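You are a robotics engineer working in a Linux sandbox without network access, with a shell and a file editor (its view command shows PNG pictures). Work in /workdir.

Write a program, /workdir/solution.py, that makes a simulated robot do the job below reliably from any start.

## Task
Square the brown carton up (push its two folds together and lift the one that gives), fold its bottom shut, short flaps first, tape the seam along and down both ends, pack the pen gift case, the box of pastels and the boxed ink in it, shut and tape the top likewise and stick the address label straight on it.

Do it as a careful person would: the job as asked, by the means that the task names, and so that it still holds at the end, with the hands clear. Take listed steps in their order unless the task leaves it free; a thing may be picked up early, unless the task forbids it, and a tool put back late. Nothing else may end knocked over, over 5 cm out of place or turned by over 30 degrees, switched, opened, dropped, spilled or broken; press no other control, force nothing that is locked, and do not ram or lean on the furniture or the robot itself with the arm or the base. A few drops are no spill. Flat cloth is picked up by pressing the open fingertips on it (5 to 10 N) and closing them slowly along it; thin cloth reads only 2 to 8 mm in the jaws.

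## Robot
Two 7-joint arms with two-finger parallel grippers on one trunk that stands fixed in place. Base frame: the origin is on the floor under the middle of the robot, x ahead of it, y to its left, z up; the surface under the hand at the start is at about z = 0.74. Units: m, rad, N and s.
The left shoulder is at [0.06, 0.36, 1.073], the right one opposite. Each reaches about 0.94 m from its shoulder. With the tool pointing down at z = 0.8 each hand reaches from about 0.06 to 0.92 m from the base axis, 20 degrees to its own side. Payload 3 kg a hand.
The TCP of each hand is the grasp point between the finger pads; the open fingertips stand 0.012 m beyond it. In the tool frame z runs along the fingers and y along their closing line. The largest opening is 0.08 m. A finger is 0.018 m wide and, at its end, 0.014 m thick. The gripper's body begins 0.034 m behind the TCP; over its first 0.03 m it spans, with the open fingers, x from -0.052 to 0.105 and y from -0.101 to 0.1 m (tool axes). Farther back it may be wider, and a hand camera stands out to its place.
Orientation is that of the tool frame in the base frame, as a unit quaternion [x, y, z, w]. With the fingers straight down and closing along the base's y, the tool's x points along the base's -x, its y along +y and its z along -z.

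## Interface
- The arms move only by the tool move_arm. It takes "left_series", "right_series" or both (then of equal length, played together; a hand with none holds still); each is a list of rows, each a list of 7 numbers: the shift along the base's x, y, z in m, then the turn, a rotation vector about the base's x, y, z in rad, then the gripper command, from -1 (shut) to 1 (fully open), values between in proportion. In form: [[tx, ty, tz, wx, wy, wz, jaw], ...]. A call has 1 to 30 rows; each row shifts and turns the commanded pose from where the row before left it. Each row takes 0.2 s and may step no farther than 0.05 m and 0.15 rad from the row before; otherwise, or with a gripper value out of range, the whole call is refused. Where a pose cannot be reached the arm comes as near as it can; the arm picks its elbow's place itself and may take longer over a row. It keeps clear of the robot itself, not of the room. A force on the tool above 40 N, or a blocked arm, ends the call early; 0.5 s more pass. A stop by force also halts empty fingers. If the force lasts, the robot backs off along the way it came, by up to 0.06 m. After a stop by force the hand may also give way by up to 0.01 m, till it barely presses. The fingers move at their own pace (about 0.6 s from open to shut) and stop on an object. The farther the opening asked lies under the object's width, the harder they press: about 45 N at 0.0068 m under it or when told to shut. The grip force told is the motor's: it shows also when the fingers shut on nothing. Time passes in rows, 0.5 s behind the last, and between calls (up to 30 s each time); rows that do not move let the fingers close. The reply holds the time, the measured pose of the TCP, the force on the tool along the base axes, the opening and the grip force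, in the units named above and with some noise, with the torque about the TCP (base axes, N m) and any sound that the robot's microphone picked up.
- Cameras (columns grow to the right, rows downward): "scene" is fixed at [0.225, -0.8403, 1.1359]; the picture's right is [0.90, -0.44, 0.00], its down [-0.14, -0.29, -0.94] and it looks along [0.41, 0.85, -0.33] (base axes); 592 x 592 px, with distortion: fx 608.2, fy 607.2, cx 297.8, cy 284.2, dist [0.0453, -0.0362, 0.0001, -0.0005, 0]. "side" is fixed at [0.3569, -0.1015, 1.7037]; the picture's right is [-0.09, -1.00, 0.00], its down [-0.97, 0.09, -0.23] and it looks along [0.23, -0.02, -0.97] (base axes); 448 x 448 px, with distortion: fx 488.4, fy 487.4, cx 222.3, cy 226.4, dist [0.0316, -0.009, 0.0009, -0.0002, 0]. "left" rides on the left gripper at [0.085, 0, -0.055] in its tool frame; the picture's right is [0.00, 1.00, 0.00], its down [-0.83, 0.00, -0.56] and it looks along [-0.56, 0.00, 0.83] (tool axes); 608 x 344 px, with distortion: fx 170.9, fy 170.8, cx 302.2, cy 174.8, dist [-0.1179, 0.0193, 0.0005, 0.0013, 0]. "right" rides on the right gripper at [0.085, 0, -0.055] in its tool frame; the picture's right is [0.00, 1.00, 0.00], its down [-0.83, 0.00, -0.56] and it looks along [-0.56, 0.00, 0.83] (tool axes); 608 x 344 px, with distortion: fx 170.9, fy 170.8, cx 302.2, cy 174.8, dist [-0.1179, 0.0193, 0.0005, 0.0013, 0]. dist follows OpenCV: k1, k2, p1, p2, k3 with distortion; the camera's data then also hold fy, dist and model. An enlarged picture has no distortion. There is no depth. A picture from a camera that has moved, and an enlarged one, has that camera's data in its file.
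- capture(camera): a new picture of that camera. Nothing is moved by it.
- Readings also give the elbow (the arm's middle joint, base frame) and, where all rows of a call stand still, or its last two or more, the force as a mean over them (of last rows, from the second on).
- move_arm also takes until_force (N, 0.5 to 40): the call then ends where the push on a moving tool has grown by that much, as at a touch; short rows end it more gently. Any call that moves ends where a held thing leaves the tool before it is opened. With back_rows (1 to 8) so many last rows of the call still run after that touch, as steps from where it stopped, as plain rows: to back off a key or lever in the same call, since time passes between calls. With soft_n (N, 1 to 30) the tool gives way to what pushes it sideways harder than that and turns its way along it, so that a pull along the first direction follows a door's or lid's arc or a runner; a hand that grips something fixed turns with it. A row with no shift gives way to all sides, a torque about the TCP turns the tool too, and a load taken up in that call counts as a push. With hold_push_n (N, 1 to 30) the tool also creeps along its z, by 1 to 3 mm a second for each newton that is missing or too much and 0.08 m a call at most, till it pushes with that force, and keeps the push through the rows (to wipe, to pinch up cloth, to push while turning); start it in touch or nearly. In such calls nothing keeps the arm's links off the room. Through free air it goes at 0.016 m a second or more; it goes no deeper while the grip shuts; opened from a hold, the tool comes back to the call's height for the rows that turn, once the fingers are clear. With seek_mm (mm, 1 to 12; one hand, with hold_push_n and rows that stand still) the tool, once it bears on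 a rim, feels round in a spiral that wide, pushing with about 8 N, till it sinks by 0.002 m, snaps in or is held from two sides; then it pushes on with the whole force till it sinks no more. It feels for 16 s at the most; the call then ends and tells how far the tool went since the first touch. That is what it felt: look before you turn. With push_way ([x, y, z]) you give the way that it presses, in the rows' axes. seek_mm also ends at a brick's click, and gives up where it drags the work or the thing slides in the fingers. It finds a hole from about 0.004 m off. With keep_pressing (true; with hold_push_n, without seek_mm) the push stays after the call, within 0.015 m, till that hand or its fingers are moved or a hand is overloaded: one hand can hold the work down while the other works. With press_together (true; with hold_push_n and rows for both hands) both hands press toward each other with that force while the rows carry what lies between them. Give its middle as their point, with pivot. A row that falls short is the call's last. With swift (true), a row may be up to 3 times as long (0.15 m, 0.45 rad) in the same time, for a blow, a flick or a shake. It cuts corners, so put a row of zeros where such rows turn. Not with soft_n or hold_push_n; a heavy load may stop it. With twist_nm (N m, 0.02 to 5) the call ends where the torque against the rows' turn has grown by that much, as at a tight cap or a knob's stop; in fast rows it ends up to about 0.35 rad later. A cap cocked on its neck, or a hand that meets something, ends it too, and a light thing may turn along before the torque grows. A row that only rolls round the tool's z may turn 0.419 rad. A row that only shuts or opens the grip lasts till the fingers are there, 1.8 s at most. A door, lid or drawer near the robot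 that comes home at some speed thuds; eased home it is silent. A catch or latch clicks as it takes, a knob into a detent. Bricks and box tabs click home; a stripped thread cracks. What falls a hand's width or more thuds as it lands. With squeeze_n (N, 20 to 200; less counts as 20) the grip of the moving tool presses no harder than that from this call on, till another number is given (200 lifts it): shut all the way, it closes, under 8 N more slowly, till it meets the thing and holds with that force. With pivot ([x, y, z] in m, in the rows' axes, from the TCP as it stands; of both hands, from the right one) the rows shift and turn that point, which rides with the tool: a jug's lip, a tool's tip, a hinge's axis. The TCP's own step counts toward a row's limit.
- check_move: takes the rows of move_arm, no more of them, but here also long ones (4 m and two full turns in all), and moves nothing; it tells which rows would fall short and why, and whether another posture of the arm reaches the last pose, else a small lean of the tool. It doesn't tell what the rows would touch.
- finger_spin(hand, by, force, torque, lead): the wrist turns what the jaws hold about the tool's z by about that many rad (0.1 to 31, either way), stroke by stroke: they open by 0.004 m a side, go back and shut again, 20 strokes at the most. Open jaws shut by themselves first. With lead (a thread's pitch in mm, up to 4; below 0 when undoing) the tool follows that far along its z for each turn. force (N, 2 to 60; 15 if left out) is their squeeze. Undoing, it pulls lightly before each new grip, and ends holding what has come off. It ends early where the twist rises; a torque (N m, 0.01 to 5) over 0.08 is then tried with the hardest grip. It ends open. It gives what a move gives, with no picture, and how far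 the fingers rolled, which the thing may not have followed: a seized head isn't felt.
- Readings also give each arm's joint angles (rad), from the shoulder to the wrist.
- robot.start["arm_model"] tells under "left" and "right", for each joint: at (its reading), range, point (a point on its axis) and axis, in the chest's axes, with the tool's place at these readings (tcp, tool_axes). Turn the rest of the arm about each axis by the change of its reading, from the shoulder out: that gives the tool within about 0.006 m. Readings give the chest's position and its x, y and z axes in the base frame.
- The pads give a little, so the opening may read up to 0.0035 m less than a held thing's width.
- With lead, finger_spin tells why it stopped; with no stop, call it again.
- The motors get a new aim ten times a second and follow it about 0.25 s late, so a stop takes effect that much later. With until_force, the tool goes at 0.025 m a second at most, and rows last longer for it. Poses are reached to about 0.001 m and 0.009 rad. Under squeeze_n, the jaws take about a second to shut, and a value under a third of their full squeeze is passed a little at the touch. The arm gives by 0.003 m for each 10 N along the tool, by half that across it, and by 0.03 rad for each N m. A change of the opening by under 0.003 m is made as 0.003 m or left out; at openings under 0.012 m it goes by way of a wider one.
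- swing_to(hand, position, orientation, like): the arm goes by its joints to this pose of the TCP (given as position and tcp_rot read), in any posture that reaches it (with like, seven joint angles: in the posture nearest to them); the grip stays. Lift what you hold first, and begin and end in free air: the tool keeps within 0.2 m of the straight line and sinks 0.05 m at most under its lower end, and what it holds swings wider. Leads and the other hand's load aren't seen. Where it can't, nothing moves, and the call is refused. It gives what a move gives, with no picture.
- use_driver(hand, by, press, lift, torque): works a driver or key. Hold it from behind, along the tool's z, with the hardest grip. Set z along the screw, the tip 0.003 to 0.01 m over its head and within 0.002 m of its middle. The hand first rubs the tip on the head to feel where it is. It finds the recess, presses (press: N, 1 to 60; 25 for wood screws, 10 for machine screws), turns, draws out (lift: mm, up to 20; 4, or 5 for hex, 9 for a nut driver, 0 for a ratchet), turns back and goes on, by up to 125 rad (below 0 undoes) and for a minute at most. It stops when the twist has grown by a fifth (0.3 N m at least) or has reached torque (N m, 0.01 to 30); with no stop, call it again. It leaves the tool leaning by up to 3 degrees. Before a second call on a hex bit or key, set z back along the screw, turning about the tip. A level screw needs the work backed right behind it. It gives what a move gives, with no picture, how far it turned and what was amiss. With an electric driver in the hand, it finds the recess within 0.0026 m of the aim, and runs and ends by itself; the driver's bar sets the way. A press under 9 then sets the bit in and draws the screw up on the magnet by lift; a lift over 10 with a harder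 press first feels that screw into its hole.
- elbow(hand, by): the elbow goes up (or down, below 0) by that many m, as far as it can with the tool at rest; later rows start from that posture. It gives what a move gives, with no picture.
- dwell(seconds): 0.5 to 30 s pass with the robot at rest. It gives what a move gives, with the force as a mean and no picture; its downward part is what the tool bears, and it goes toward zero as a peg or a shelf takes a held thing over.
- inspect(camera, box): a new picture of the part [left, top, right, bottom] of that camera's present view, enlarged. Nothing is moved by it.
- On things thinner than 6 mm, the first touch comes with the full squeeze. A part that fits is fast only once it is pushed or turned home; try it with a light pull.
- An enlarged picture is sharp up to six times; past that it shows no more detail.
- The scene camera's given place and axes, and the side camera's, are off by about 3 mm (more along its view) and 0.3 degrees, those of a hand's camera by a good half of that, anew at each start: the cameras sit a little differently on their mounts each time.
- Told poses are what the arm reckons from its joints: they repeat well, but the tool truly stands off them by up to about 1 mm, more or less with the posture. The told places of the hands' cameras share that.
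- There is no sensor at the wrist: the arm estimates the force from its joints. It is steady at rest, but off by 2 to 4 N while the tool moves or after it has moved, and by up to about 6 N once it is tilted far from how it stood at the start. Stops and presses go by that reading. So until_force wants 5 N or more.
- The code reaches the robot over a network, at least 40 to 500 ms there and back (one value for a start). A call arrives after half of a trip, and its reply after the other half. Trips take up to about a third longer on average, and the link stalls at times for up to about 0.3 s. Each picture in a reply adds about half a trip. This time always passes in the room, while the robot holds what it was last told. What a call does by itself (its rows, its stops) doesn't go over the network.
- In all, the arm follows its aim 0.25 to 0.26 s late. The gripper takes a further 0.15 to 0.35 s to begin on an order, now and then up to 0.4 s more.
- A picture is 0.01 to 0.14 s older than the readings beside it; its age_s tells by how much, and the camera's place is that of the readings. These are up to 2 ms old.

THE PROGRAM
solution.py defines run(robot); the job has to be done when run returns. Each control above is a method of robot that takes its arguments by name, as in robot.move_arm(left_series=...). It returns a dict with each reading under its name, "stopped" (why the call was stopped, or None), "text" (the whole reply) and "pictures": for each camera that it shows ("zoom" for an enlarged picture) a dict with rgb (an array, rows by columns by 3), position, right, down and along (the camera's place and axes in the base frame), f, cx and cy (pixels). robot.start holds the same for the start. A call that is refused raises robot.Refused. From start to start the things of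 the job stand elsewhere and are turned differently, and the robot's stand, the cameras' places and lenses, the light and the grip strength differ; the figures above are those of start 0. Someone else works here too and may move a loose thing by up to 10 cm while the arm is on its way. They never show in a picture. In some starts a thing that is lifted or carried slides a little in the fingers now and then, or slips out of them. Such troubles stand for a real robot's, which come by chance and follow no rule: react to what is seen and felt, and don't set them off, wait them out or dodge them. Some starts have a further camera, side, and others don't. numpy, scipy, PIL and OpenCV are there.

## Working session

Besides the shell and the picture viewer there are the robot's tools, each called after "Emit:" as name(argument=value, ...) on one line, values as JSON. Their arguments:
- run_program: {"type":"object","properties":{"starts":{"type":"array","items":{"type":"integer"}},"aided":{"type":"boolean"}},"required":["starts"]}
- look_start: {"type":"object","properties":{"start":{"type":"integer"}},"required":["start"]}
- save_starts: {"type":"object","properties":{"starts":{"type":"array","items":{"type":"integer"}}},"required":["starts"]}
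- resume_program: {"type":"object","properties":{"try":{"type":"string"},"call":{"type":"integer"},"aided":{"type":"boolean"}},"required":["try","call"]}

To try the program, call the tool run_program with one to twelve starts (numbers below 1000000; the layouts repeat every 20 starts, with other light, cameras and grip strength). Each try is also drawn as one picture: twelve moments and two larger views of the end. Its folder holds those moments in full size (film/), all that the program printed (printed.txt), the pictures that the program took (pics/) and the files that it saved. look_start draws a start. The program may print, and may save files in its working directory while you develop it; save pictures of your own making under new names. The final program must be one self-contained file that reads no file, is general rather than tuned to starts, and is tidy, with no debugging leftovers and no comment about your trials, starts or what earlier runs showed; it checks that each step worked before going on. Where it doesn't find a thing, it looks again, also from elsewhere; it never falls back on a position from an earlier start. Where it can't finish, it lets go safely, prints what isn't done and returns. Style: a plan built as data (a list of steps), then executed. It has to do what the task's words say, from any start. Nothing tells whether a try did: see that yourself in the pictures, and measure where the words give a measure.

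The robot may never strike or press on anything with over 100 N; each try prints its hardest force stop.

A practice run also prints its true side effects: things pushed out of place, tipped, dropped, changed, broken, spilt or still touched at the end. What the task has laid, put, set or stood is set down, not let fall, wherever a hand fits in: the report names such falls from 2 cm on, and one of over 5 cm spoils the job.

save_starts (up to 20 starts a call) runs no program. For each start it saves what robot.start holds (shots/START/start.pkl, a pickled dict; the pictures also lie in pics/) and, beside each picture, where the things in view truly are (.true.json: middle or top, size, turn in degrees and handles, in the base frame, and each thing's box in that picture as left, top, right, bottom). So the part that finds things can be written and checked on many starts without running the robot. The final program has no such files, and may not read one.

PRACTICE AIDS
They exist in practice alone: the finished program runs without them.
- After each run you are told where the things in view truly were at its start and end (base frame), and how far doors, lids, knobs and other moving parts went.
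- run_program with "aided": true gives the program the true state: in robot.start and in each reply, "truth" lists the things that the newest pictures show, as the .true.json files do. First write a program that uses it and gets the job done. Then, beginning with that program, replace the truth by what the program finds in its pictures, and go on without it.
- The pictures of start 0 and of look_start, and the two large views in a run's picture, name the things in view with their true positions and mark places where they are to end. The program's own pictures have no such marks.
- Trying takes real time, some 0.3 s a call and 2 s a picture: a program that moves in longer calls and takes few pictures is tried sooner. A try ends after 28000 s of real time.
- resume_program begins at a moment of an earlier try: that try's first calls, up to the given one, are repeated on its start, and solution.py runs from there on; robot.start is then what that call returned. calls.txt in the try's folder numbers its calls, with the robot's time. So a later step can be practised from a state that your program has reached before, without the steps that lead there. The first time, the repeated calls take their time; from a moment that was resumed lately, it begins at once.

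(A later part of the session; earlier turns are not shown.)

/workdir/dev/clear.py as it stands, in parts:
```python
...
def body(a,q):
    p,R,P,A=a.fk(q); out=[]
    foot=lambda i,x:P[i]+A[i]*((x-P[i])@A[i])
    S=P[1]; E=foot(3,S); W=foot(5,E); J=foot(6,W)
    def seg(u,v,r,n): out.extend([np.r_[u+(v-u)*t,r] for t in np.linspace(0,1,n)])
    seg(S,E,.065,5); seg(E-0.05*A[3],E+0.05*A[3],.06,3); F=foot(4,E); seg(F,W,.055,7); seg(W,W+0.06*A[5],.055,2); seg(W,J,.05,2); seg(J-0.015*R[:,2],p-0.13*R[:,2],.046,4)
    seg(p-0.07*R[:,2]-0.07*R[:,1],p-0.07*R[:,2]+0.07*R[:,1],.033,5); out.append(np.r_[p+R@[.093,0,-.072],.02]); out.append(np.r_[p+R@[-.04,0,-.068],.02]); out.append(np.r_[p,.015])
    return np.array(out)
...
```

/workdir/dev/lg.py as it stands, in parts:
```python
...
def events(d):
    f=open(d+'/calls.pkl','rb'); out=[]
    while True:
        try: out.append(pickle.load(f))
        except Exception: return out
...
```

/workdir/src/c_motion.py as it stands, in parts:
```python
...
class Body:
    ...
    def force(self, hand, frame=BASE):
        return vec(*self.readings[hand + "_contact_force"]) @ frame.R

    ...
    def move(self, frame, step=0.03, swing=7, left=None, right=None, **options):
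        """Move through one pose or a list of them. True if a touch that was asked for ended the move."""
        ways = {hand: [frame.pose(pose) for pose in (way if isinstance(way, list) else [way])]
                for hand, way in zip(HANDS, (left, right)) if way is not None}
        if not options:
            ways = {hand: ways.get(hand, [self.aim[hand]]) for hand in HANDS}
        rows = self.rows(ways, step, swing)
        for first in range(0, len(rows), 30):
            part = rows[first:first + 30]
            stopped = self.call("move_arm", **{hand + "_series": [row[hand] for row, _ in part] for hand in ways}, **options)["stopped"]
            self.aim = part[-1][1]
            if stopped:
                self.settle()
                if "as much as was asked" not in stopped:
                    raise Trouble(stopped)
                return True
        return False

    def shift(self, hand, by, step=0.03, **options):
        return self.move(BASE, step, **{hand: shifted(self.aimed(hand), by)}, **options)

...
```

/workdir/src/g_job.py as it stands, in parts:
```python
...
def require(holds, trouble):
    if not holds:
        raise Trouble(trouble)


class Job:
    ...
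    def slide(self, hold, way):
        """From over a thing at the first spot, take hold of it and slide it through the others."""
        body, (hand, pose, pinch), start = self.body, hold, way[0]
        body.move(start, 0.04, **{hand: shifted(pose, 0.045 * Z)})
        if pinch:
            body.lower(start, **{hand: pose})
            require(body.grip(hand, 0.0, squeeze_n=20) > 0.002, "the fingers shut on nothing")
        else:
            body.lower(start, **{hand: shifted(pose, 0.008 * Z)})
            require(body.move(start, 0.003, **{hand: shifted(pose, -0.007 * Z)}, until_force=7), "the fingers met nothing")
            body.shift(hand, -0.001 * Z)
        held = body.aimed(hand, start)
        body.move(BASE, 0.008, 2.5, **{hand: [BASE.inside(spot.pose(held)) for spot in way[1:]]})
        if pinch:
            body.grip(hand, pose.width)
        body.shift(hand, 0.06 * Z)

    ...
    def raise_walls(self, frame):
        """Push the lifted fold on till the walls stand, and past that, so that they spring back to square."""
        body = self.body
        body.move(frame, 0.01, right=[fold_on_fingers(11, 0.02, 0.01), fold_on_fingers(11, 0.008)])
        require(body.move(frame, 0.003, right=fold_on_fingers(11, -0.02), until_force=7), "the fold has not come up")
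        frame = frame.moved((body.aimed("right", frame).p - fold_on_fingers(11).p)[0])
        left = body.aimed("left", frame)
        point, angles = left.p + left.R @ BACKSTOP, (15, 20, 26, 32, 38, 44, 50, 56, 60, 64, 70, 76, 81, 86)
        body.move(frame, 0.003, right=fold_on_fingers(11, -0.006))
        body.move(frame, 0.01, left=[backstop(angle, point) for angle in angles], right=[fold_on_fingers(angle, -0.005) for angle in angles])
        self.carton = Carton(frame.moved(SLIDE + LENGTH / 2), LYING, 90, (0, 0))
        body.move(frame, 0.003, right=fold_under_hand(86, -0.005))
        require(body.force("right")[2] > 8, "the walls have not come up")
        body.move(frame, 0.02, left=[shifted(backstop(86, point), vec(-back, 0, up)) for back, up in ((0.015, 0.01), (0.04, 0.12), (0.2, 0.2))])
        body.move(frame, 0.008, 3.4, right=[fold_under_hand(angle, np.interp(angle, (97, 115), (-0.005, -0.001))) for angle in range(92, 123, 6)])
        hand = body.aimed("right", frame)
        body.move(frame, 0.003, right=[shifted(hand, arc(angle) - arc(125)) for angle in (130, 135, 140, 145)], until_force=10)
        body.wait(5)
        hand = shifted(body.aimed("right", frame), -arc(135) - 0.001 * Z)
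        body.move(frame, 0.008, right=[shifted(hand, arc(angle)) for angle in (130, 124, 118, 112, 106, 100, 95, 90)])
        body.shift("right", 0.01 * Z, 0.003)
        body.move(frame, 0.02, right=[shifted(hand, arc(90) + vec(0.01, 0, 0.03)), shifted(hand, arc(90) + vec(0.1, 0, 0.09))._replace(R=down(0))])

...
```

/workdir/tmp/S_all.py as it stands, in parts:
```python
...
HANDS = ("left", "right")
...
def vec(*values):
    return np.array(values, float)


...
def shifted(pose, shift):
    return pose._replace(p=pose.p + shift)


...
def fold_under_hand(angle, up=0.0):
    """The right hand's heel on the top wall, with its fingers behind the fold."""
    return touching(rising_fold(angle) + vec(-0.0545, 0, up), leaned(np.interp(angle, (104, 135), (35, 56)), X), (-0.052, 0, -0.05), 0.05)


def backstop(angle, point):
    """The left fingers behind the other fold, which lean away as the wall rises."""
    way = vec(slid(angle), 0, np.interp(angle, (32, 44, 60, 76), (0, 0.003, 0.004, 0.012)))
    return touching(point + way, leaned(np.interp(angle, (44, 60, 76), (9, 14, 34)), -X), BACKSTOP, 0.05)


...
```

```bash
cd /workdir && grep -l "left off" runs/0*/log.txt | xargs grep -l "to86" | tail -4; f=$(grep -l "to86" runs/0*/log.txt | tail -1); cut -c1-170 $f | head -70; grep -h -A1 "drag \|touch " runs/020_start15/log.txt | cut -c1-150
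```

```text
runs/024_start15/log.txt
[33] seat |R 459,-556,758 e0,0,0 0d F-1,0,0
[35] seat |R 459,-545,758 e0,0,0 0d F0,0,-1 STOP row 6 (right hand): F changed by as much as was 
   carton : [0.46, -0.29, 0.742] yaw -90.0 tilt 0 | LW=12 RW=12
d -0.0025939542873059107
[36] load |R 459,-543,757 e0,-4,-1 0d F-1,-8,1
[39] to32 |L 464,-172,753 e1,4,0 0d F0,7,0 |R 459,-525,804 e0,-3,0 0d F-2,-7,2
   carton : [0.461, -0.288, 0.742] yaw -90.0 tilt 0 | LW=32 RW=32
[41] to50 |L 464,-203,754 e2,6,-3 1d F0,9,-2 |R 459,-529,840 e0,-2,1 1d F0,-6,4
   carton : [0.461, -0.321, 0.742] yaw -90.0 tilt 0 | LW=51 RW=51
[44] to70 |L 464,-280,758 e1,4,-1 0d F-1,6,-2 |R 459,-566,868 e0,-2,1 0d F-2,-4,5
   carton : [0.461, -0.399, 0.746] yaw -90.0 tilt 3 | LW=74 RW=74
[46] to86 |L 464,-279,759 e1,5,-2 1d F1,8,-5 |R 460,-530,880 e1,-2,3 2d F-1,-5,10
   carton : [0.461, -0.403, 0.748] yaw -90.0 tilt 3 | LW=93 RW=93
k -0.05734925580122663 0.0024094433086793154
[48] press |R 460,-532,876 e1,-1,6 2d F-2,-5,23
   carton : [0.461, -0.403, 0.743] yaw -90.0 tilt 0 | LW=89 RW=89
[53] left off |L 463,-83,961 e1,1,1 0d F0,0,-1
[53]  |R 460,-530,876 e1,1,6 2d F-2,0,22
   carton : [0.461, -0.403, 0.742] yaw -90.0 tilt 0 | LW=89 RW=89
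[55] to104 |R 460,-486,871 e1,2,3 1d F-1,3,12
   carton : [0.461, -0.403, 0.742] yaw -90.0 tilt 0 | LW=108 RW=108
[57] to122 |R 459,-448,868 e0,0,0 1d F1,1,1
   carton : [0.461, -0.403, 0.742] yaw -90.0 tilt 0 | LW=125 RW=125
[60] to147 |R 462,-414,858 e0,0,0 0d F1,1,7 STOP row 10 (right hand): F passed its limit at 46 N 
ABORT
```

```bash
cd /workdir && python - <<'EOF'
import sys; sys.path.insert(0,'dev'); import lg,numpy as np
E=lg.events('runs/095_start15')
for k,n,x in E:
    if k=='call' and n in(92,93): print(n,x['r']['text'][:1500]); print({a:np.round(b,4).tolist()[:2] for a,b in x['kw'].items()})
EOF
sed -n 120,260p dev/st.py | cut -c1-200
```

```text
92 time_s: 184.3
left_position: [0.4698, -0.2133, 0.7598]
left_tcp_rot: [0.687, 0.663, -0.214, 0.206]
left_contact_force: [0.9, 7.1, -6.4]
left_torque: [-0.56, -0.11, 0.02]
left_opening: 0.049
left_grasp_force: 0.0
left_joint angles: [0.239, 1.093, 0.667, 1.78, -0.572, 0.087, -0.545]
left_elbow: [0.349, 0.237, 1.1608]
right_position: [0.4618, -0.4637, 0.8785]
right_tcp_rot: [-0.666, 0.689, -0.198, -0.206]
right_contact_force: [-2.9, -2.9, 26.9]
right_torque: [0.82, 0.29, 0.2]
right_opening: 0.0505
right_grasp_force: 0.8
right_joint angles: [0.374, 0.033, -0.49, 2.63, -0.984, 0.693, -0.81]
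right_elbow: [0.1509, -0.3661, 1.3862]
left joints allow a turn about the tool's z of: [3.491, -3.84]
right joints allow a turn about the tool's z of: [2.793, -2.793]
chest position: [-0.0002, 0.0004, 1.073]
chest axes: [[1.0, 0.0, 0.0004], [0.0, 1.0, -0.0003], [-0.0004, 0.0003, 1.0]]
{'left_series': [[0.0, 0.0, 0.0, 0.0, 0.0, 0.0, 0.25], [0.0, 0.0, 0.0, 0.0, 0.0, 0.0, 0.25]], 'right_series': [[-0.0, -0.0009, -0.0025, 0.0, 0.0, 0.0, 0.25], [-0.0, -0.0009, -0.0025, 0.0, 0.0, 0.0, 0.25]]}
93 time_s: 185.4
left_position: [0.4712, -0.2111, 0.7625]
left_tcp_rot: [0.686, 0.663, -0.214, 0.208]
left_contact_force: [-1.0, 2.7, -1.7]
left_torque: [-0.31, -0.21, 0.11]
left_opening: 0.049
left_grasp_force: 0.0
left_joint angles: [0.234, 1.084, 0.667, 1.789, -0.572, 0.084, -0.545]
left_elbow: [0.3492, 0.239, 1.163]
right_position: [0.4615, -0.4632, 0.8776]
right_tcp_rot: [-0.668, 0.688, -0.195, -0.204]
right_contact_force: [-1.7, 1.5, -0.2]
right_torque: [-0.03, -0.39, 0.01]
right_opening: 0.0503
right_grasp_force: 0.4
right_joint angles: [0.372, 0.033, -0.49, 2.632, -0.979, 0.686, -0.82]
right_elbow: [0.1521, -0.3662, 1.3861]
left joints allow a turn about the tool's z of: [3.491, -3.84]
right joints allow a turn about the tool's z of: [2.793, -2.793]
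chest position: [-0.0003, 0.0009, 1.0732]
chest axes: [[1.0, 0.0002, 0.0003], [-0.0002, 1.0, -0.0007], [-0.0003, 0.0007, 1.0]]
stops so far: 1, the hardest at 40 N
stopped in row 2 (right hand): the force on the tool passed its limit at 40 N (the readings are from after the stop); the commanded pose is now the measured one
{'left_series': [[0.0006, 0.015, 0.01, -0.0, 0.0, -0.0, 0.25], [0.0002, 0.0042, 0.0183, -0.0, 0.0, -0.0, 0.25]], 'right_series': [[0.0, 0.0, 0.0, 0.0, 0.0, 0.0, 0.25], [0.0, 0.0, 0.0, 0.0, 0.0, 0.0, 0.25]]}
def guard(f):
    def run(robot):
        b=Bot(robot); b.cam('scene'); b.shut=False
        try: f(b)
        except Exception as e: b.p('ABORT',__import__('traceback').format_exc()[-500:] if not isinstance(e,Abort) else ''); b.snap('abort',at=V(0.5,-0.3,0.85),size=0.7)
    return run
def wp(P,n,d,t,w=0.05):
    """tips on a wall with outward normal n, the hand raised by t toward d, camera on the d side"""
    c,s=np.cos(rad(t)),np.sin(rad(t)); R=tool(-(n*c+d*s),-n*s+d*c); return at(P,R,(0.008,0,0.0115),w)
def flip2(b,off,roll0,shut=0,sgn=-1,N=7,to=None,t=0,w=0.025):
    """off: clamp axis (v,z) from the middle; roll0: camera's angle from up, + toward far"""
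    B=boxfit(b); u=B.a*np.sign(-B.a[1]); u[2]=0; u/=np.linalg.norm(u); v=np.cross(Z,u); M=B.M
    half=lambda w:abs(w@B.b)*0.0732+(0.118 if w@B.c<0 or not shut else 0.052)*abs(w@B.c)
    d0=rv(u,-roll0)@Z
    def P(gl,gr,ang=0,M1=M):
        Q=rv(u,sgn*ang); A=M1+Q@(off[0]*v+off[1]*Z)
        return dict(left=wallpose(A-(0.1082+gl)*u,-u,Z,42,0.0),right=at(A+(0.1082+gr)*u,tool(-u,Q@d0),(0,0,0.012),w))
    b.go(**P(0.03,0.03,0,M+0.12*Z),tag='near'); b.go(**P(0.012,0.012),v=0.015)
    b.go(**P(-0.01,-0.01),v=0.002,until_force=6,tag='clamp')
    gl,gr=[(b.cmd[h][0]-P(0,0)[h][0])@u*s for h,s in(('left',-1),('right',1))]; b.p('g',gl,gr); gl-=0.00045*N; gr-=0.00045*N
    b.go(**P(gl,gr),v=0.002,tag='hold')
    lift=lambda ang:V(M[0],M[1],TZ+half(rv(u,sgn*ang).T@(-Z)))
    b.go(**P(gl,gr,0,M+0.02*Z),v=0.005,tag='lift'); b.cam('left'); boxfit(b)
    if to is not None:
        M=V(to[0],to[1],M[2]); b.go(**P(gl,gr,0,M+0.02*Z),v=0.01,tag='shift')
    for a0 in(0,45):
        ways=[P(gl,gr,a,lift(a)+0.02*Z) for a in np.arange(5,46,5)+a0]
        b.go(left=[x['left'] for x in ways],right=[x['right'] for x in ways],v=0.02,w=0.11,tag='turn'); b.snap('turn',at=M+0.05*Z,size=0.6); B1=boxfit(b)
        if abs(B1.M[2]-lift(a0+45)[2]-0.02)>0.02: raise Abort
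    b.go(**P(gl,gr,90,lift(90)),v=0.004,tag='down')
    b.go(**P(0.02,0.02,90,lift(90)),v=0.005,tag='open'); b.go(**P(0.05,0.05,90,lift(90)+0.15*Z),tag='up'); b.snap('down',at=M+0.05*Z,size=0.6); boxfit(b)
from arm import Arm, arms
ARMS=arms(15)
def swing(b,h,pose,seed):
    p,R=pose[:2]; q,e,m=ARMS[h].ik(p,R,seed); b.p('swing',h,q.round(2),f'{e:.3f} {m:.2f}')
    b.note(b.r.swing_to(hand=h,position=[float(x) for x in p],orientation=[float(x) for x in Rot.from_matrix(R).as_quat()],like=[float(x) for x in q]))
    b.cmd[h]=b.pose(h); b.p('   got',np.round(b.last[h+'_joint angles'],2),b.last['stopped'])
def joints(b): b.p('   q',*[np.round(b.last[h+'_joint angles'],2) for h in('left','right')])
QL=V(0.69,0.81,0.1,1.92,2.27,1.24,0.27); QR=V(-0.3,0.4,-0.5,2.2,1.2,1.7,0.3)
def flip3(b,off,roll0,shut=0,sgn=-1,N=6,to=None,t=0,w=0.03,enter=False):
    B=boxfit(b); u=B.a*np.sign(-B.a[1]); u[2]=0; u/=np.linalg.norm(u); v=np.cross(Z,u); M=B.M
    half=lambda w:abs(w@B.b)*0.0732+(0.118 if w@B.c<0 or not shut else 0.052)*abs(w@B.c)
    d0=rv(u,-roll0)@Z
    def P(g,ang=0,M1=M):
        Q=rv(u,sgn*ang); A=M1+Q@(off[0]*v+off[1]*Z)
        return {h:wp(A+s*(0.1082+g)*u,s*u,Q@d0,t,w) for h,s in(('left',-1),('right',1))}
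    if enter:
        top=P(0.04,0,V(M[0],M[1],0.98)); swing(b,'left',top['left'],QL); swing(b,'right',top['right'],QR)
    b.go(**P(0.03,0,M+0.12*Z),tag='near'); b.go(**P(0.012),v=0.015); joints(b)
    b.go(**P(-0.01),v=0.002,until_force=6,tag='clamp')
    g=np.mean([(b.cmd[h][0]-P(0)[h][0])@u*s for h,s in(('left',-1),('right',1))]); b.p('g',g); g-=0.00045*N
    b.go(**P(g),v=0.002,tag='hold')
    lift=lambda ang:V(M[0],M[1],TZ+half(rv(u,sgn*ang).T@(-Z)))
    b.go(**P(g,0,M+0.02*Z),v=0.005,tag='lift'); b.cam('left'); boxfit(b)
    if to is not None:
        M=V(to[0],to[1],M[2]); b.go(**P(g,0,M+0.02*Z),v=0.01,tag='shift')
    for a0 in(0,45):
        ways=[P(g,a,lift(a)+0.02*Z) for a in np.arange(5,46,5)+a0]
        b.go(left=[x['left'] for x in ways],right=[x['right'] for x in ways],v=0.02,w=0.11,tag='turn'); b.snap('turn',at=M+0.05*Z,size=0.6); B1=boxfit(b)
        if abs(B1.M[2]-lift(a0+45)[2]-0.02)>0.02: raise Abort
    b.go(**P(g,90,lift(90)),v=0.004,tag='down'); joints(b)
    b.go(**P(0.02,90,lift(90)),v=0.005,tag='open'); b.go(**P(0.05,90,lift(90)+0.15*Z),tag='up'); b.snap('down',at=M+0.05*Z,size=0.6); boxfit(b)
QDL=V(0.9,0.6,0,1.6,0,1.0,0.9); QDR=V(0,0,0,2.2,0,1.0,0)
def upframe(b):
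    B=boxfit(b); u=B.a*np.sign(-B.a[1]); u[2]=0; u/=np.linalg.norm(u); return B.M,u,np.cross(Z,u)
def shortp(M,u,v,phi,r=None,dv=-0.035,up=0):
    r=r or np.interp(phi,[0,90,135],[0.06,0.047,0.038]); c,s=np.cos(rad(phi)),np.sin(rad(phi)); out={}
    for h,sg in(('left',-1),('right',1)):
        P=M+sg*0.1066*u+0.0445*Z+r*(c*Z-sg*s*u)+0.0096*(sg*c*u+s*Z)+dv*v+up*Z
        out[h]=(P+sg*0.047*u+0.005*Z,tool(-Z,-v),0.08)
    return out
def both(ps): return {h:[p[h] for p in ps] for h in ps[0]}
def longp(M,u,v,phi,up=0,lam=25,du=0.055,r=0.055):
    c,s=np.cos(rad(phi)),np.sin(rad(phi)); out={}
    tau=np.interp(phi,[40,65],[18,0]); w=np.interp(phi,[35,60,90],[0.08,0.052,0.036])
    for h,sg in(('left',-1),('right',1)):
        P=M+sg*du*u+sg*(0.0716-r*s+0.0016*c)*v+(0.048+r*c+0.0016*s+up)*Z
        R=rv(u,-sg*tau)@rv(v,sg*lam)@tool(-Z,sg*u); y=np.sign(R[:,1]@v)*sg
        out[h]=at(P,R,(0,y*w/2,0.0115),w)
    return out
def longq(M,u,v,phi,up=0,du=0.04,lam=(20,25)):
    c,s=np.cos(rad(phi)),np.sin(rad(phi)); out={}; r=np.interp(phi,[0,90],[0.056,0.044])
    for h,sg,l in(('left',-1,lam[0]),('right',1,lam[1])):
        P=M+sg*du*u+sg*(0.0716-r*s+0.0076*c)*v+(0.048+r*c+0.0076*s+up)*Z
        out[h]=at(P,rv(u,-sg*l)@tool(-Z,sg*v),(-0.003,0,0.0055),0.08)
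    return out
def holdp(M,u,v,phi,U=-0.06,up=0,lam=8,r=0.052):
    c,s=np.cos(rad(phi)),np.sin(rad(phi)); w=2*(0.0716-r*s+0.0016*c)
    return at(M+U*u+(0.048+r*c+0.0016*s+up)*Z,rv(v,-lam)@tool(-Z,-u),(0,0,0.012),min(w,0.08))
def ingun(al,cam=1,gx=0.055,gz=0.003):
    """tool pose in the gun's frame; cam +1: camera toward the roll"""
    s,c=np.sin(rad(al)),np.cos(rad(al)); return V(gx,0,gz),tool(V(s,0,-c),cam*V(c,0,s))
def gunpose(r,T,psi,G):
    s,c=np.sin(rad(psi)),np.cos(rad(psi)); Rg=Gf(-(s*T+c*Z),-(c*T-s*Z)); return r+Rg@(G[0]-ROLLER),Rg@G[1]
def tapeway(C,T,top):
    P=lambda a,z:V(C[0],C[1],top)+a*T+z*Z
    return [(P(-0.12,-0.055),-50),(P(-0.12,0),-45),(P(-0.108,0.012),-25),(P(0,0.012),-20),(P(0.108,0.012),10),(P(0.12,0),40),(P(0.12,-0.055),55),(P(0.12,-0.055),30)]
def takegun(b,G,pre=True):
    b.cam('right'); b.truth.setdefault('blue tape gun',__import__('lay').things(15)['blue tape gun'])
    if pre: b.go(right=(b.cmd['right'][0]+0.03*Z-0.08*Y,))
    for k in range(3):
        o,g=gun_true(b); Rg=rv(Z,g['yaw']); p=o+Rg@G[0]; R=Rg@G[1]; b.p('gun',o,g['yaw'])
        b.go(right=[(p+(0.2 if k==0 else 0.08)*Z,R,0.06),(p-0.06*R[:,2],)],tag='gun'); b.go(right=(p,),v=0.01); b.grip('right',0,n=6)
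        if b.go(right=(p+0.05*Z,),v=0.01)['stopped']: b.cam('right'); continue
        b.go(right=(p+0.25*Z,),tag='lifted'); return
def hops(b,h,pose,seed,zmin=0.95,step=0.7):
    a=ARMS[h]; q1,e,m=a.ik(*pose[:2],seed); q0=np.array(b.last[h+'_joint angles']); n=int(np.abs(q1-q0).max()/step)+1
    for k in range(1,n):
        q=q0+(q1-q0)*k/n; p,R=a.fk(q)[:2]; p[2]=max(p[2],zmin); b.p('via',p.round(2))
        try: swing(b,h,(p,R),q)
        except b.r.Refused: b.p('refused')
    swing(b,h,pose,q1)
def lookp(c,E,tilt=35):
    d=E-c; d[2]=0; d/=np.linalg.norm(d); R=tool(-Z+np.tan(rad(tilt))*d,-d); return (c-R@V(0.085,0,-0.055),R)
def dirs(be): u=V(np.cos(rad(be)),np.sin(rad(be)),0); return u,np.cross(Z,u)
def frameT(b,be=205):
    B=boxfit(b); u=B.a*np.sign(B.a@dirs(be)[0]); u[2]=0; u/=np.linalg.norm(u); b.p('   bearing',round(deg(np.arctan2(u[1],u[0]))%360,1)); return B.M,u,np.cross(Z,u)
def pinchturn(b,M,u,v,to,be):
    P=lambda M,u,v,up=0,w=0.05:(M+0.1066*u+(0.0445+0.07-0.015+up)*Z,tool(-Z,-v),w)
    b.go(right=[P(M,u,v,0.06),P(M,u,v)],v=0.02,tag='on'); b.grip('right',0,n=6,squeeze_n=20); b.cam('right'); b.carton()
    M1=V(to[0],to[1],M[2]); a0=deg(np.arctan2(u[1],u[0]))%360
    b.go(right=[P(M+(M1-M)*t,*dirs(a0+(be-a0)*t),0.002,0) for t in np.linspace(0,1,6)],v=0.008,w=0.06,tag='turn'); b.cam('right'); b.carton()
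    b.go(right=P(M1,*dirs(be),0,0)); b.grip('right',0.04,squeeze_n=200); b.go(right=P(M1,*dirs(be),0.08,0.04)); b.cam('right'); b.carton()
def shorts(b,M,u,v,top=160,hold=0):
    P=lambda *a,**k:shortp(M,u,v,*a,**k)
    b.go(**P(-15,up=0.08),tag='over'); b.go(**P(-12),v=0.02,tag='beside'); joints(b)
    b.go(**both([P(a) for a in np.arange(0,136,9)]),v=0.01,tag='to135')
    b.go(**both([P(a) for a in np.linspace(140,top,5)]),v=0.002,until_force=10,tag='more'); b.cam('left'); b.carton()
    if hold: b.wait(hold)
    b.go(**both([P(a) for a in np.arange(135,39,-12)]+[P(0,up=0.08)]),v=0.015,tag='back'); b.cam('left'); b.carton()
def longs(b,M,u,v,a0=-15):
    P=lambda *a,**k:longq(M,u,v,*a,**k)
    top=P(a0,up=0.08,du=0.08); b.go(**top,tag='over'); joints(b)
    b.go(**P(a0,up=0.04)); b.go(**P(a0),v=0.01,tag='beside'); joints(b)
    b.go(**both([P(a) for a in np.arange(a0+5,91,5)]),v=0.008,w=0.05,tag='to90'); b.cam('left'); b.carton(); joints(b); b.wait(8)
    b.go(**both([P(a) for a in np.arange(80,29,-10)]+[P(20,up=0.06),P(0,up=0.08,du=0.1)]),v=0.015,tag='off'); b.cam('left'); b.carton()
def pinchlong(b,M,u,v,to,be,h='right'):
    sg=1 if h=='right' else -1
    P=lambda M,u,v,up=0,w=0.05:(M+sg*0.0716*v+(0.048+0.07-0.018+up)*Z,tool(-Z,u),w)
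    b.go(**{h:[P(M,u,v,0.06),P(M,u,v)]},v=0.02,tag='on'); b.grip(h,0,n=6,squeeze_n=20)
    M1=V(to[0],to[1],M[2]); a0=deg(np.arctan2(u[1],u[0]))%360
```

```bash
cd /workdir && sed -n 260,420p dev/st.py | cut -c1-220; cat runs/091_start15/solution.py | cut -c1-220
```

```text
    M1=V(to[0],to[1],M[2]); a0=deg(np.arctan2(u[1],u[0]))%360
    b.go(**{h:[P(M+(M1-M)*t,*dirs(a0+(be-a0)*t),0.0,0) for t in np.linspace(0,1,6)]},v=0.008,w=0.06,tag='turn'); b.cam(h); boxfit(b); b.carton()
    b.grip(h,0.04,squeeze_n=200); b.go(**{h:P(M1,*dirs(be),0.08,0.04)}); b.cam(h); b.carton()
def holdT(M,u,v,phi,U,up=0,lam=8,r=0.052):
    c,s=np.cos(rad(phi)),np.sin(rad(phi)); w=2*(0.0716-r*s+0.0016*c)
    return at(M+U*u+(0.048+r*c+0.0016*s+up)*Z,rv(v,lam*np.sign(U))@tool(-Z,u),(0,0,0.012),min(w,0.08))
def takegun2(b,G):
    for k in range(3):
        o,g=gun_true(b); Rg=rv(Z,g['yaw']); p=o+Rg@G[0]; R=Rg@G[1]; b.p('gun',o,g['yaw'])
        b.go(right=[(p+(0.2 if k==0 else 0.08)*Z,R,0.06),(p+0.05*Z,)],tag='gun'); b.go(right=(p,),v=0.01); b.grip('right',0,n=6)
        if b.go(right=(p+0.03*Z,),v=0.006)['stopped'] or b.go(right=(p+0.2*Z,),v=0.01,tag='lifted')['stopped']: b.cam('right'); continue
        return
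def getgun(b,G,goal,**kw):
    for k in range(4):
        if not(0.018<b.last['right_opening']<0.026 and b.last['right_grasp_force']>10):
            p=b.cmd['right'][0]
            b.go(right=(V(.45,-.55,1.02),DOWN,0.06),**kw); b.cam('right')
            o,g=gun_true(b); Rg=rv(Z,g['yaw']); p=o+Rg@G[0]; R=Rg@G[1]; b.p('gun',o,g['yaw'],g['tilt'])
            if g['tilt']>5: raise Abort
            b.go(right=[(p+0.1*Z,R,0.06),(p+0.04*Z,)],tag='gun',**kw); b.go(right=(p,),v=0.01,**kw); b.grip('right',0,n=6)
            if b.go(right=(p+0.02*Z,),v=0.006,**kw)['stopped'] or b.go(right=(p+0.1*Z,),v=0.015,tag='lifted',**kw)['stopped']: b.wait(1); continue
        if b.go(right=goal,v=0.02,w=0.08,tag='upright',**kw)['stopped']: b.wait(1); continue
        return
def putgun(b,G,o,yaw):
    Rg=rv(Z,yaw); p=o+Rg@G[0]; R=Rg@G[1]
    b.go(right=(p+0.12*Z,R,0),v=0.02,w=0.08,tag='gun over'); b.go(right=(p+0.012*Z,),v=0.015)
    b.go(right=(p-0.006*Z,),v=0.003,until_force=6,tag='gun down'); b.grip('right',0.06); b.go(right=(p+0.15*Z,)); b.cam('right'); g=b.truth['blue tape gun']; b.p('gun',g['handles'],g['yaw'],g['tilt'])
def flipv(b,be,off,roll0,sgn,t0=0,t1=0,N=6,w=0.04,enter=False,to=None):
    """quarter turn about v; off: (u,z) of the clamp from the middle; sgn +1: the robot's side goes down"""
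    B=boxfit(b); v=B.b*np.sign(B.b@dirs(be)[1]); v[2]=0; v/=np.linalg.norm(v); u=np.cross(v,Z); M=B.M
    half=lambda d:abs(d@B.a)*0.1082+(0.118 if d@B.c<0 else 0.0496)*abs(d@B.c)
    d0=rv(v,roll0)@Z
    def P(g,ang=0,M1=M):
        Q=rv(v,sgn*ang); A=M1+Q@(off[0]*u+off[1]*Z)
        return {h:wp(A+s*(0.0732+g)*v,s*v,Q@d0,t0+(t1-t0)*ang/90,w) for h,s in(('left',-1),('right',1))}
    if enter:
        top=P(0.04,0,V(M[0],M[1],1.0)); swing(b,'left',top['left'],QL); swing(b,'right',top['right'],QR)
    b.go(**P(0.025,0,M+0.06*Z),tag='near'); b.go(**P(0.012),v=0.015); joints(b)
    b.go(**P(-0.01),v=0.002,until_force=6,tag='clamp')
    g=np.mean([(b.cmd[h][0]-P(0)[h][0])@v*s for h,s in(('left',-1),('right',1))]); b.p('g',g); g-=0.00045*N
    b.go(**P(g),v=0.002,tag='hold')
    lift=lambda ang:V(M[0],M[1],TZ+half(rv(v,sgn*ang).T@(-Z)))
    b.go(**P(g,0,M+0.02*Z),v=0.005,tag='lift'); b.cam('left'); boxfit(b)
    if to is not None:
        M=V(to[0],to[1],M[2]); b.go(**P(g,0,M+0.02*Z),v=0.01,tag='shift')
    for a0 in(0,45):
        ways=[P(g,a,lift(a)+0.02*Z) for a in np.arange(5,46,5)+a0]
        b.go(**both(ways),v=0.02,w=0.11,tag='turn'); b.cam('left'); B1=boxfit(b)
        if abs(B1.M[2]-lift(a0+45)[2]-0.02)>0.02: raise Abort
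    b.go(**P(g,90,lift(90)),v=0.004,tag='down'); joints(b); b.snap('down',at=M,size=0.9)
    b.go(**P(0.02,90,lift(90)),v=0.005,tag='open'); b.go(**P(0.03,90,lift(90)+0.07*Z),tag='up'); b.cam('left'); boxfit(b); b.carton()
def near_yaw(y,ref,per): return y+per*round((ref-y)/per)
def movegood(b,name,to,z=0.772,h='left'):
    b.cam(h); t=b.truth[name]; R=down(near_yaw(t['yaw'],0,90)); p=V(*t['centre'][:2],z); q=V(*to,z)
    b.go(**{h:[(V(*p[:2],1.0),R,0.08),(p+0.05*Z,)]}); b.go(**{h:(p,)},v=0.012); b.grip(h,0,n=7,squeeze_n=20)
    b.go(**{h:[(p+0.05*Z,),(q+0.05*Z,),(q+0.004*Z,)]},v=0.015); b.go(**{h:(q-0.005*Z,)},v=0.002,until_force=5,tag='set'); b.grip(h,0.08); b.go(**{h:(V(*to,1.0),)},squeeze_n=200)
def flapq(M,u,v,phi,side,up=0,du=0.04,lam=(20,20),r=None):
    c,s=np.cos(rad(phi)),np.sin(rad(phi)); out={}; r=r or np.interp(abs(phi),[0,90],[0.056,0.046]); e=0.0076*side
    for h,sg,l in(('left',-1,lam[0]),('right',1,lam[1])):
        P=M+sg*du*u+sg*(0.0716-r*s+e*c)*v+(0.048+r*c+e*s+up)*Z
        out[h]=at(P,rv(u,-sg*l)@tool(-Z,sg*v),(-0.003*side,0,0.0055),0.08)
    return out
def splay(b,M,u,v,to=-95,hold=3):
    P=lambda a,**k:flapq(M,u,v,a,-1,**k)
    b.go(**P(14,up=0.08),tag='over'); b.go(**P(14),v=0.012,tag='inside')
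    b.go(**both([P(a) for a in np.linspace(8,to,20)]),v=0.008,tag='out'); b.cam('left'); b.carton(); b.wait(hold); b.snap('splay',at=M,size=0.6)
    b.go(**both([P(a) for a in np.linspace(to+10,-30,6)]+[P(-25,up=0.1,du=0.08)]),v=0.012,tag='off'); b.cam('left'); b.carton()
def pack(b,name,off,above,pitch,a,s,be,zt,pick_be):
    b.go(left=(V(0.42,0.0,1.0),DOWN,0.08)); b.cam('left'); t=b.truth[name]; L,W,H=t['size']; M,u,v=frameT(b)
    y=near_yaw(t['yaw'],pick_be,180 if off else 90); d=dirs(y)[0]; n=np.cross(Z,d)
    p=V(*t['centre'][:2],TZ+H+above)-off*d; R=rv(n,-pitch)@tool(-Z,d); w=min(W+0.02,0.08)
    b.go(left=[(p+0.15*Z,R,w),(p+0.03*Z,)],w=0.14); b.go(left=(p,),v=0.008,tag='on'); b.grip('left',0,n=7,squeeze_n=20)
    b.go(left=[(p+0.03*Z,),(V(*p[:2],1.0),)],v=0.015,tag='lift'); b.cam('left'); b.p(b.truth[name])
    q=M+a*u+s*v; q[2]=1.0; b0=deg(np.arctan2(u[1],u[0]))%360; R=tool(-Z,dirs(b0+be)[0])
    b.go(left=[((q+b.cmd['left'][0])/2,tool(-Z,dirs((y+b0+be)/2)[0])),(q,R)],v=0.02,tag='over'); joints(b); b.cam('left'); b.p(b.truth[name])
    q[2]=zt; b.go(left=(q+0.03*Z,),v=0.015); b.go(left=(q,),v=0.004,tag='down'); b.cam('left'); b.p(b.truth[name]); b.carton()
    b.grip('left',W+0.005); b.cam('left'); b.p(b.truth[name]); b.go(left=(q+0.03*Z,),v=0.008); b.go(left=(q+0.16*Z,),squeeze_n=200); b.snap('packed','left',at=M,size=0.3); b.carton()
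    if be<-90: b.go(left=(q+0.19*Z,tool(-Z,dirs(b0-90)[0])))
def shortq(M,u,v,phi,dv=-0.035,up=0,lean=0):
    r=np.interp(phi,[0,90,135],[0.06,0.043,0.038]); c,s=np.cos(rad(phi)),np.sin(rad(phi)); out={}; w=np.interp(phi,[10,65],[0.014,0.08])
    for h,sg in(('left',-1),('right',1)):
        P=M+sg*0.1066*u+0.0445*Z+r*(c*Z-sg*s*u)+0.0096*(sg*c*u+s*Z)+dv*v+up*Z
        R=rv(v,-lean*(sg>0)*np.interp(phi,[10,70],[1,0.5]))@tool(-Z,-v); y=-sg*np.sign(R[:,1]@u)
        out[h]=at(P,R,(0,y*(w/2+0.007),0.005),w)
    return out
def shorts2(b,M,u,v,top=160,hold=0,**k):
    P=lambda a,**kk:shortq(M,u,v,a,**k,**kk)
    b.go(**P(-15,up=0.08),tag='over'); b.go(**P(-12),v=0.02,tag='beside'); joints(b)
    b.go(**both([P(a) for a in np.arange(0,127,7)]),v=0.01,tag='to126')
    b.go(**both([P(a) for a in np.linspace(130,top,5)]),v=0.002,until_force=10,tag='more'); b.cam('left'); b.carton()
    if hold: b.go(**P(top)); b.wait(hold)
    b.go(**both([P(a) for a in np.arange(135,70,-12)]+[P(70,up=0.1)]),v=0.015,tag='back'); b.cam('left'); b.carton()
def scoop(M,u,v,phi,up=0,out=0,du=0.04,lam=(22,25)):
    if phi>=-22: return flapq(M,u,v,phi,1,up,du,lam)
    c,s=np.cos(rad(phi)),np.sin(rad(phi)); o={}
    for h,sg,l in(('left',-1,lam[0]),('right',1,lam[1])):
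        P=M+sg*du*u+sg*(0.0716-0.07*s+0.0016*c+out)*v+(0.048+0.07*c+0.0016*s+up)*Z
        o[h]=at(P,rv(u,-sg*l)@tool(-Z,sg*v),(-0.009,0,np.interp(phi,[-80,-22],[-0.018,-0.008])),0.08)
    return o
def longs2(b,M,u,v):
    P=lambda *a,**k:scoop(M,u,v,*a,**k)
    b.go(**P(-80,up=0.14,out=0.015),tag='over'); joints(b)
    b.go(**P(-80,out=0.012),v=0.015,tag='beside'); b.snap('beside',at=M,size=0.6)
    b.go(**both([P(a) for a in np.arange(-80,-39,4)]),v=0.004,tag='to-40'); b.cam('left'); b.carton()
    b.go(**both([P(a) for a in np.arange(-35,91,5)]),v=0.008,w=0.05,tag='to90'); b.cam('left'); b.carton(); joints(b); b.wait(8)
    b.go(**both([P(a) for a in np.arange(80,29,-10)]+[P(20,up=0.06),P(0,up=0.08,du=0.1)]),v=0.015,tag='off'); b.cam('left'); b.carton()
def scoop3(M,u,v,phi,up=0,out=0,du=0.04):
    c,s=np.cos(rad(phi)),np.sin(rad(phi)); o={}
    lam=np.interp(phi,[-80,-45,-15],[42,42,22]); r=np.interp(phi,[-80,-50,0,90],[0.058,0.056,0.056,0.046])
    for h,sg in(('left',-1),('right',1)):
        P=M+sg*du*u+sg*(0.0716-r*s+0.0076*c+out)*v+(0.048+r*c+0.0076*s+up)*Z
        o[h]=at(P,rv(u,-sg*lam)@tool(-Z,sg*v),(-0.003,0,0.0055),0.08)
    return o
import sys; sys.path.insert(0,'/workdir/dev')
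from st import *
@guard
def run(b):
    M=V(0.5097,-0.211,0.79); u,v=dirs(199.5); T=u; top=M[2]+0.0496; G=ingun(0,-1,0.06,0); C=V(M[0],M[1],top)
    P=lambda a,z,psi,s=0:gunpose(C+a/1000*T+z/1000*Z+s*v,T,psi,G)
    H=lambda up:at(M-0.065*u+(0.0496+up)*Z,rv(v,-10)@tool(-Z,u),(0,0,0.012),0.06)
    hold=dict(left=H(-0.011)); b.show=lambda *a,**k:None; line=[]
    b.go(left=H(0.01),right=(None,)); b.go(**hold,right=(None,),v=0.004)
    def go(*pts,v=0.004,w=0.06,log=True):
        r=b.go(right=[P(*p) for p in pts],v=v,w=w,**hold); F=b.force('right')-V(1,2,-7.5); h=str(r.get('heard') or '')
        s='R'*h.count('rip')+'S'*h.count('snap')
        line.append(f"{pts[-1][0]:.0f},{pts[-1][1]:.0f}:{F@T:.0f}/{F[2]:.0f}"+s if log else s); return F@T,F[2]
    def cut():
        go((121,-42,55),(123,-43,42),v=0.012,w=0.12,log=0); go((135,-44,42),(132,40,32),v=0.012,log=0); go((100,16,50),(90,16,68),v=0.015,w=0.1,log=0)
    def loose(psi=68):
        go((107,2,psi)); go((112,16,psi),(126,5,psi),(126,-10,psi),log=0); go((115,-10,psi)); go((115,-24,68)); go((115,-40,68))
    def feed(psi=68):
        a,z=109,1.5; go((a,z,psi))
        while a<128:
            a+=2; z=max(z-1.7,-10); ft,fz=go((a,z,psi),v=0.002)
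            if fz<3.5 and ft<4 and a>112: break
        z=min(z-2,-9); go((a,z,psi),log=0); a-=4; ft,fz=go((a,z-2,psi),v=0.002)
        for z in(-16,-28,-40):
            a+=np.clip((ft-6)*0.5,-2,2); ft,fz=go((a,z,68))
    go((102,16,55),(126,16,55),(126,-42,55)); cut(); line.clear()
    for f in(loose,feed):
        for a0 in(72,77,81,86,90):
            try: go((a0,16,68),log=0); go((a0,3,68)); f(); cut()
            finally: b.p(f.__name__,*[x for x in line if x]); line.clear()
    b.cam('left'); boxfit(b)
```

```bash
cd /workdir && python - <<'EOF'
import sys; sys.path.insert(0,'dev'); from edit import sub
sub('c_motion.py',("""        if not options:
            ways = {hand: ways.get(hand, [self.aim[hand]]) for hand in HANDS}
""",""))
sub('g_job.py',("body.shift(hand, -0.001 * Z)","body.shift(hand, -0.0025 * Z)"),
("""        body.move(frame, 0.003, right=fold_under_hand(86, -0.005))
        require(body.force("right")[2] > 8, "the walls have not come up")
""","""        body.move(frame, 0.003, right=fold_under_hand(86, -0.003))
        require(body.force("right")[2] > 8, "the walls have not come up")
"""),("(-0.005, -0.001))) for","(-0.003, -0.001))) for"))
EOF
dev/go stop=1 snap=1 from=095:2
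```

```text
resume 095_start15 call 52 (2, 'square the carton up')
```

Emit:
resume_program(try="095_start15", call=52, aided=true)

```text
start 15: the program ran to its end; ended at 163 s after 31 calls; force stops 1, the hardest at 40 N; side effects: parcel back is still touched; parcel left is still touched; parcel right is still touched; picture: runs/096_start15/film.png
truly, at the start (base frame, m): brown carton middle [0.477, -0.254, 0.742], turned -92.0 degrees; pen gift case middle [0.391, 0.054, 0.753], turned -81.0 degrees; brown carton inside top [0.435, -0.253, 0.813], turned -92.0 degrees; box of pastels middle [0.493, 0.088, 0.752], turned -50.0 degrees; boxed ink middle [0.499, -0.033, 0.766], turned 167.0 degrees; address label middle [0.676, 0.021, 0.815], turned -76.0 degrees; brown carton back top flap middle [0.555, -0.398, 0.751], turned to 0.0 degrees (shut 90.0, open 0.0); brown carton right top flap middle [0.55, -0.432, 0.744], turned to -0.0 degrees (shut 90.0, open 0.0); brown carton back wall middle [0.471, -0.394, 0.751], turned to 178.0 degrees (shut 90.0, open 0.0); brown carton right wall middle [0.47, -0.429, 0.744], turned to 2.0 degrees (shut 90.0, open 0.0); blue tape gun middle [0.609, -0.6, 0.769], turned 2.0 degrees; label feeder middle [0.702, 0.027, 0.777], turned -76.0 degrees; brown carton back bottom flap middle [0.388, -0.391, 0.751], turned to 0.0 degrees (shut 90.0, open 0.0); brown carton right bottom flap middle [0.39, -0.426, 0.744], turned to -0.0 degrees (shut 90.0, open 0.0); brown carton front top flap middle [0.561, -0.258, 0.742], turned to 0.0 degrees (shut 90.0, open 0.0); carton leaflet middle [0.791, -0.285, 0.873], turned -90.0 degrees
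truly, at the end (base frame, m): brown carton middle [0.466, -0.333, 0.742], turned -91.0 degrees; pen gift case middle [0.391, 0.054, 0.753], turned -81.0 degrees; brown carton inside top [0.424, -0.332, 0.813], turned -91.0 degrees; box of pastels middle [0.494, 0.106, 0.752], turned -52.0 degrees; boxed ink middle [0.519, -0.013, 0.766], turned 167.0 degrees; address label middle [0.676, 0.021, 0.815], turned -76.0 degrees; brown carton left wall middle [0.468, -0.229, 0.814], turned to 87.3 degrees (shut 90.0, open 0.0); brown carton right wall middle [0.463, -0.443, 0.814], turned to 87.3 degrees (shut 90.0, open 0.0); brown carton left bottom flap middle [0.388, -0.227, 0.814], turned to 0.0 degrees (shut 90.0, open 0.0); brown carton left top flap middle [0.548, -0.231, 0.814], turned to 0.0 degrees (shut 90.0, open 0.0); brown carton right top flap middle [0.543, -0.444, 0.813], turned to -0.0 degrees (shut 90.0, open 0.0); brown carton right bottom flap middle [0.383, -0.441, 0.813], turned to -0.0 degrees (shut 90.0, open 0.0); brown carton back wall middle [0.466, -0.339, 0.885], turned to 92.7 degrees (shut 90.0, open 0.0); brown carton back top flap middle [0.549, -0.341, 0.885], turned to 0.0 degrees (shut 90.0, open 0.0); brown carton front bottom flap middle [0.382, -0.331, 0.742], turned to 0.0 degrees (shut 90.0, open 0.0); brown carton front top flap middle [0.55, -0.335, 0.742], turned to 0.1 degrees (shut 90.0, open 0.0)
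truly, parts that move: brown carton back top flap turns from 90 (shut) to 0 (open) degrees: 0 at the start, 0 to 0 on the way, 0 at the end; brown carton right top flap turns from 90 (shut) to 0 (open) degrees: -0 at the start, -0 to -0 on the way, -0 at the end; brown carton back wall turns from 90 (shut) to 0 (open) degrees: 178 at the start, 87.8 to 178 on the way, 92.7 at the end; brown carton right wall turns from 90 (shut) to 0 (open) degrees: 2 at the start, 2 to 92.2 on the way, 87.3 at the end; brown carton back bottom flap turns from 90 (shut) to 0 (open) degrees: 0 at the start, 0 to 0 on the way, 0 at the end; brown carton right bottom flap turns from 90 (shut) to 0 (open) degrees: -0 at the start, -0 to -0 on the way, -0 at the end; brown carton front top flap turns from 90 (shut) to 0 (open) degrees: 0 at the start, 0 to 0.1 on the way, 0.1 at the end; brown carton front bottom flap turns from 90 (shut) to 0 (open) degrees: 0 at the start, 0 to 0 on the way, 0 at the end
square the carton up: stopped in row 2 (right hand): the force on the tool passed its limit at 40 N (the reading
stopped
```

```bash
cd /workdir && dev/lg.py 096 -t | cut -c1-200 | tail -n +8
```

```text
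59 [111] slide:1169<place_flat |R 475,-324,768 F0,1,-2
60 [112] slide:1170<place_flat |R 475,-325,764 F0,1,-1 STOP row 3 (right hand): F changed by as much as 
61 [113] slide:1171<place_flat |R 475,-325,764 F-1,1,4
62 [116] slide:1173<place_flat |R 466,-286,764 F1,0,4
63 [117] slide:1176<place_flat |R 465,-286,821 F0,0,-2
64 [119] rise:483<travel |R 465,-285,1081 F-1,1,-2
65 [123] travel:502<find |L 405,-125,1080 F-1,2,-1 |R 404,-444,1080 F0,1,0
   67 find flat carton ((.466,-.292,268.7),None)
68 [128] travel:502<lift_fold |L 470,-100,1080 F1,-1,-2 |R 462,-481,1080 F1,1,0
69 [130] lift_fold:1208<square_up |L 470,-99,792 F1,-1,0 |R 461,-481,792 F-1,1,0
70 [133] lift_fold:1209<square_up |L 470,-100,758 F1,1,-1 |R 462,-481,755 F0,2,0
71 [134] lift_fold:1210<square_up |L 470,-100,753 F1,0,-1 STOP row 5 (left hand): F changed by as much as w
72 [136] lift_fold:1212<square_up |L 472,-106,754 F0,22,4 |R 462,-474,756 F-1,-20,-1
73 [140] lift_fold:1218<square_up |L 472,-106,754 F0,21,4 |R 462,-470,781 F-1,-19,1   RW=13
74 [141] lift_fold:1219<square_up |L 471,-106,754 F1,8,1 |R 462,-472,781 F0,-6,-1   RW=10
75 [146] lift_fold:1220<square_up |R 461,-493,787 F-1,1,-1
76 [148] raise_walls:1226<square_up |R 461,-486,758 F0,0,0
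77 [150] raise_walls:1227<square_up |R 462,-477,758 F0,0,-1 STOP row 6 (right hand): F changed by as much as 
78 [151] raise_walls:1231<square_up |L 471,-103,754 F-2,9,0 |R 462,-474,757 F0,-9,0
79 [158] raise_walls:1232<square_up |L 468,-213,760 F0,5,-4 |R 463,-477,876 F-2,-3,9   RW=85
80 [160] raise_walls:1232<square_up |L 468,-211,760 F-1,9,-4 |R 463,-461,880 F0,-6,11   RW=92
81 [161] raise_walls:1234<square_up |L 468,-211,760 F0,8,-5 |R 463,-462,877 F-2,-6,16   RW=91
82 [162] raise_walls:1236<square_up |L 468,-210,762 F0,3,-2 STOP row 2 (right hand): F passed its limit at 40   RW=88
## 82 [162] trouble ('square the carton up', 'stopped in row 2 (right hand): the force on the tool passed its limit at 40 N (the readings are from after the stop); the commanded pose is now the measur
```

```bash
cd /workdir && python - <<'EOF'
import sys; sys.path.insert(0,'dev'); from edit import sub
sub('g_job.py',("""        body.move(frame, 0.02, left=[shifted(backstop(86, point), vec(-back, 0, up)) for back, up in ((0.015, 0.01), (0.04, 0.12), (0.2, 0.2))])
""","""        body.move(frame, 0.005, left=shifted(backstop(86, point), -0.02 * X))
        body.move(frame, 0.02, left=[shifted(backstop(86, point), vec(-back, 0, up)) for back, up in ((0.04, 0.12), (0.2, 0.2))])
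"""),("fold_under_hand(86, -0.003)","fold_under_hand(86, -0.004)"),("(-0.003, -0.001))) for","(-0.004, -0.001))) for"))
EOF
dev/go stop=1 snap=1 from=095:2
```

```text
resume 095_start15 call 52 (2, 'square the carton up')
```

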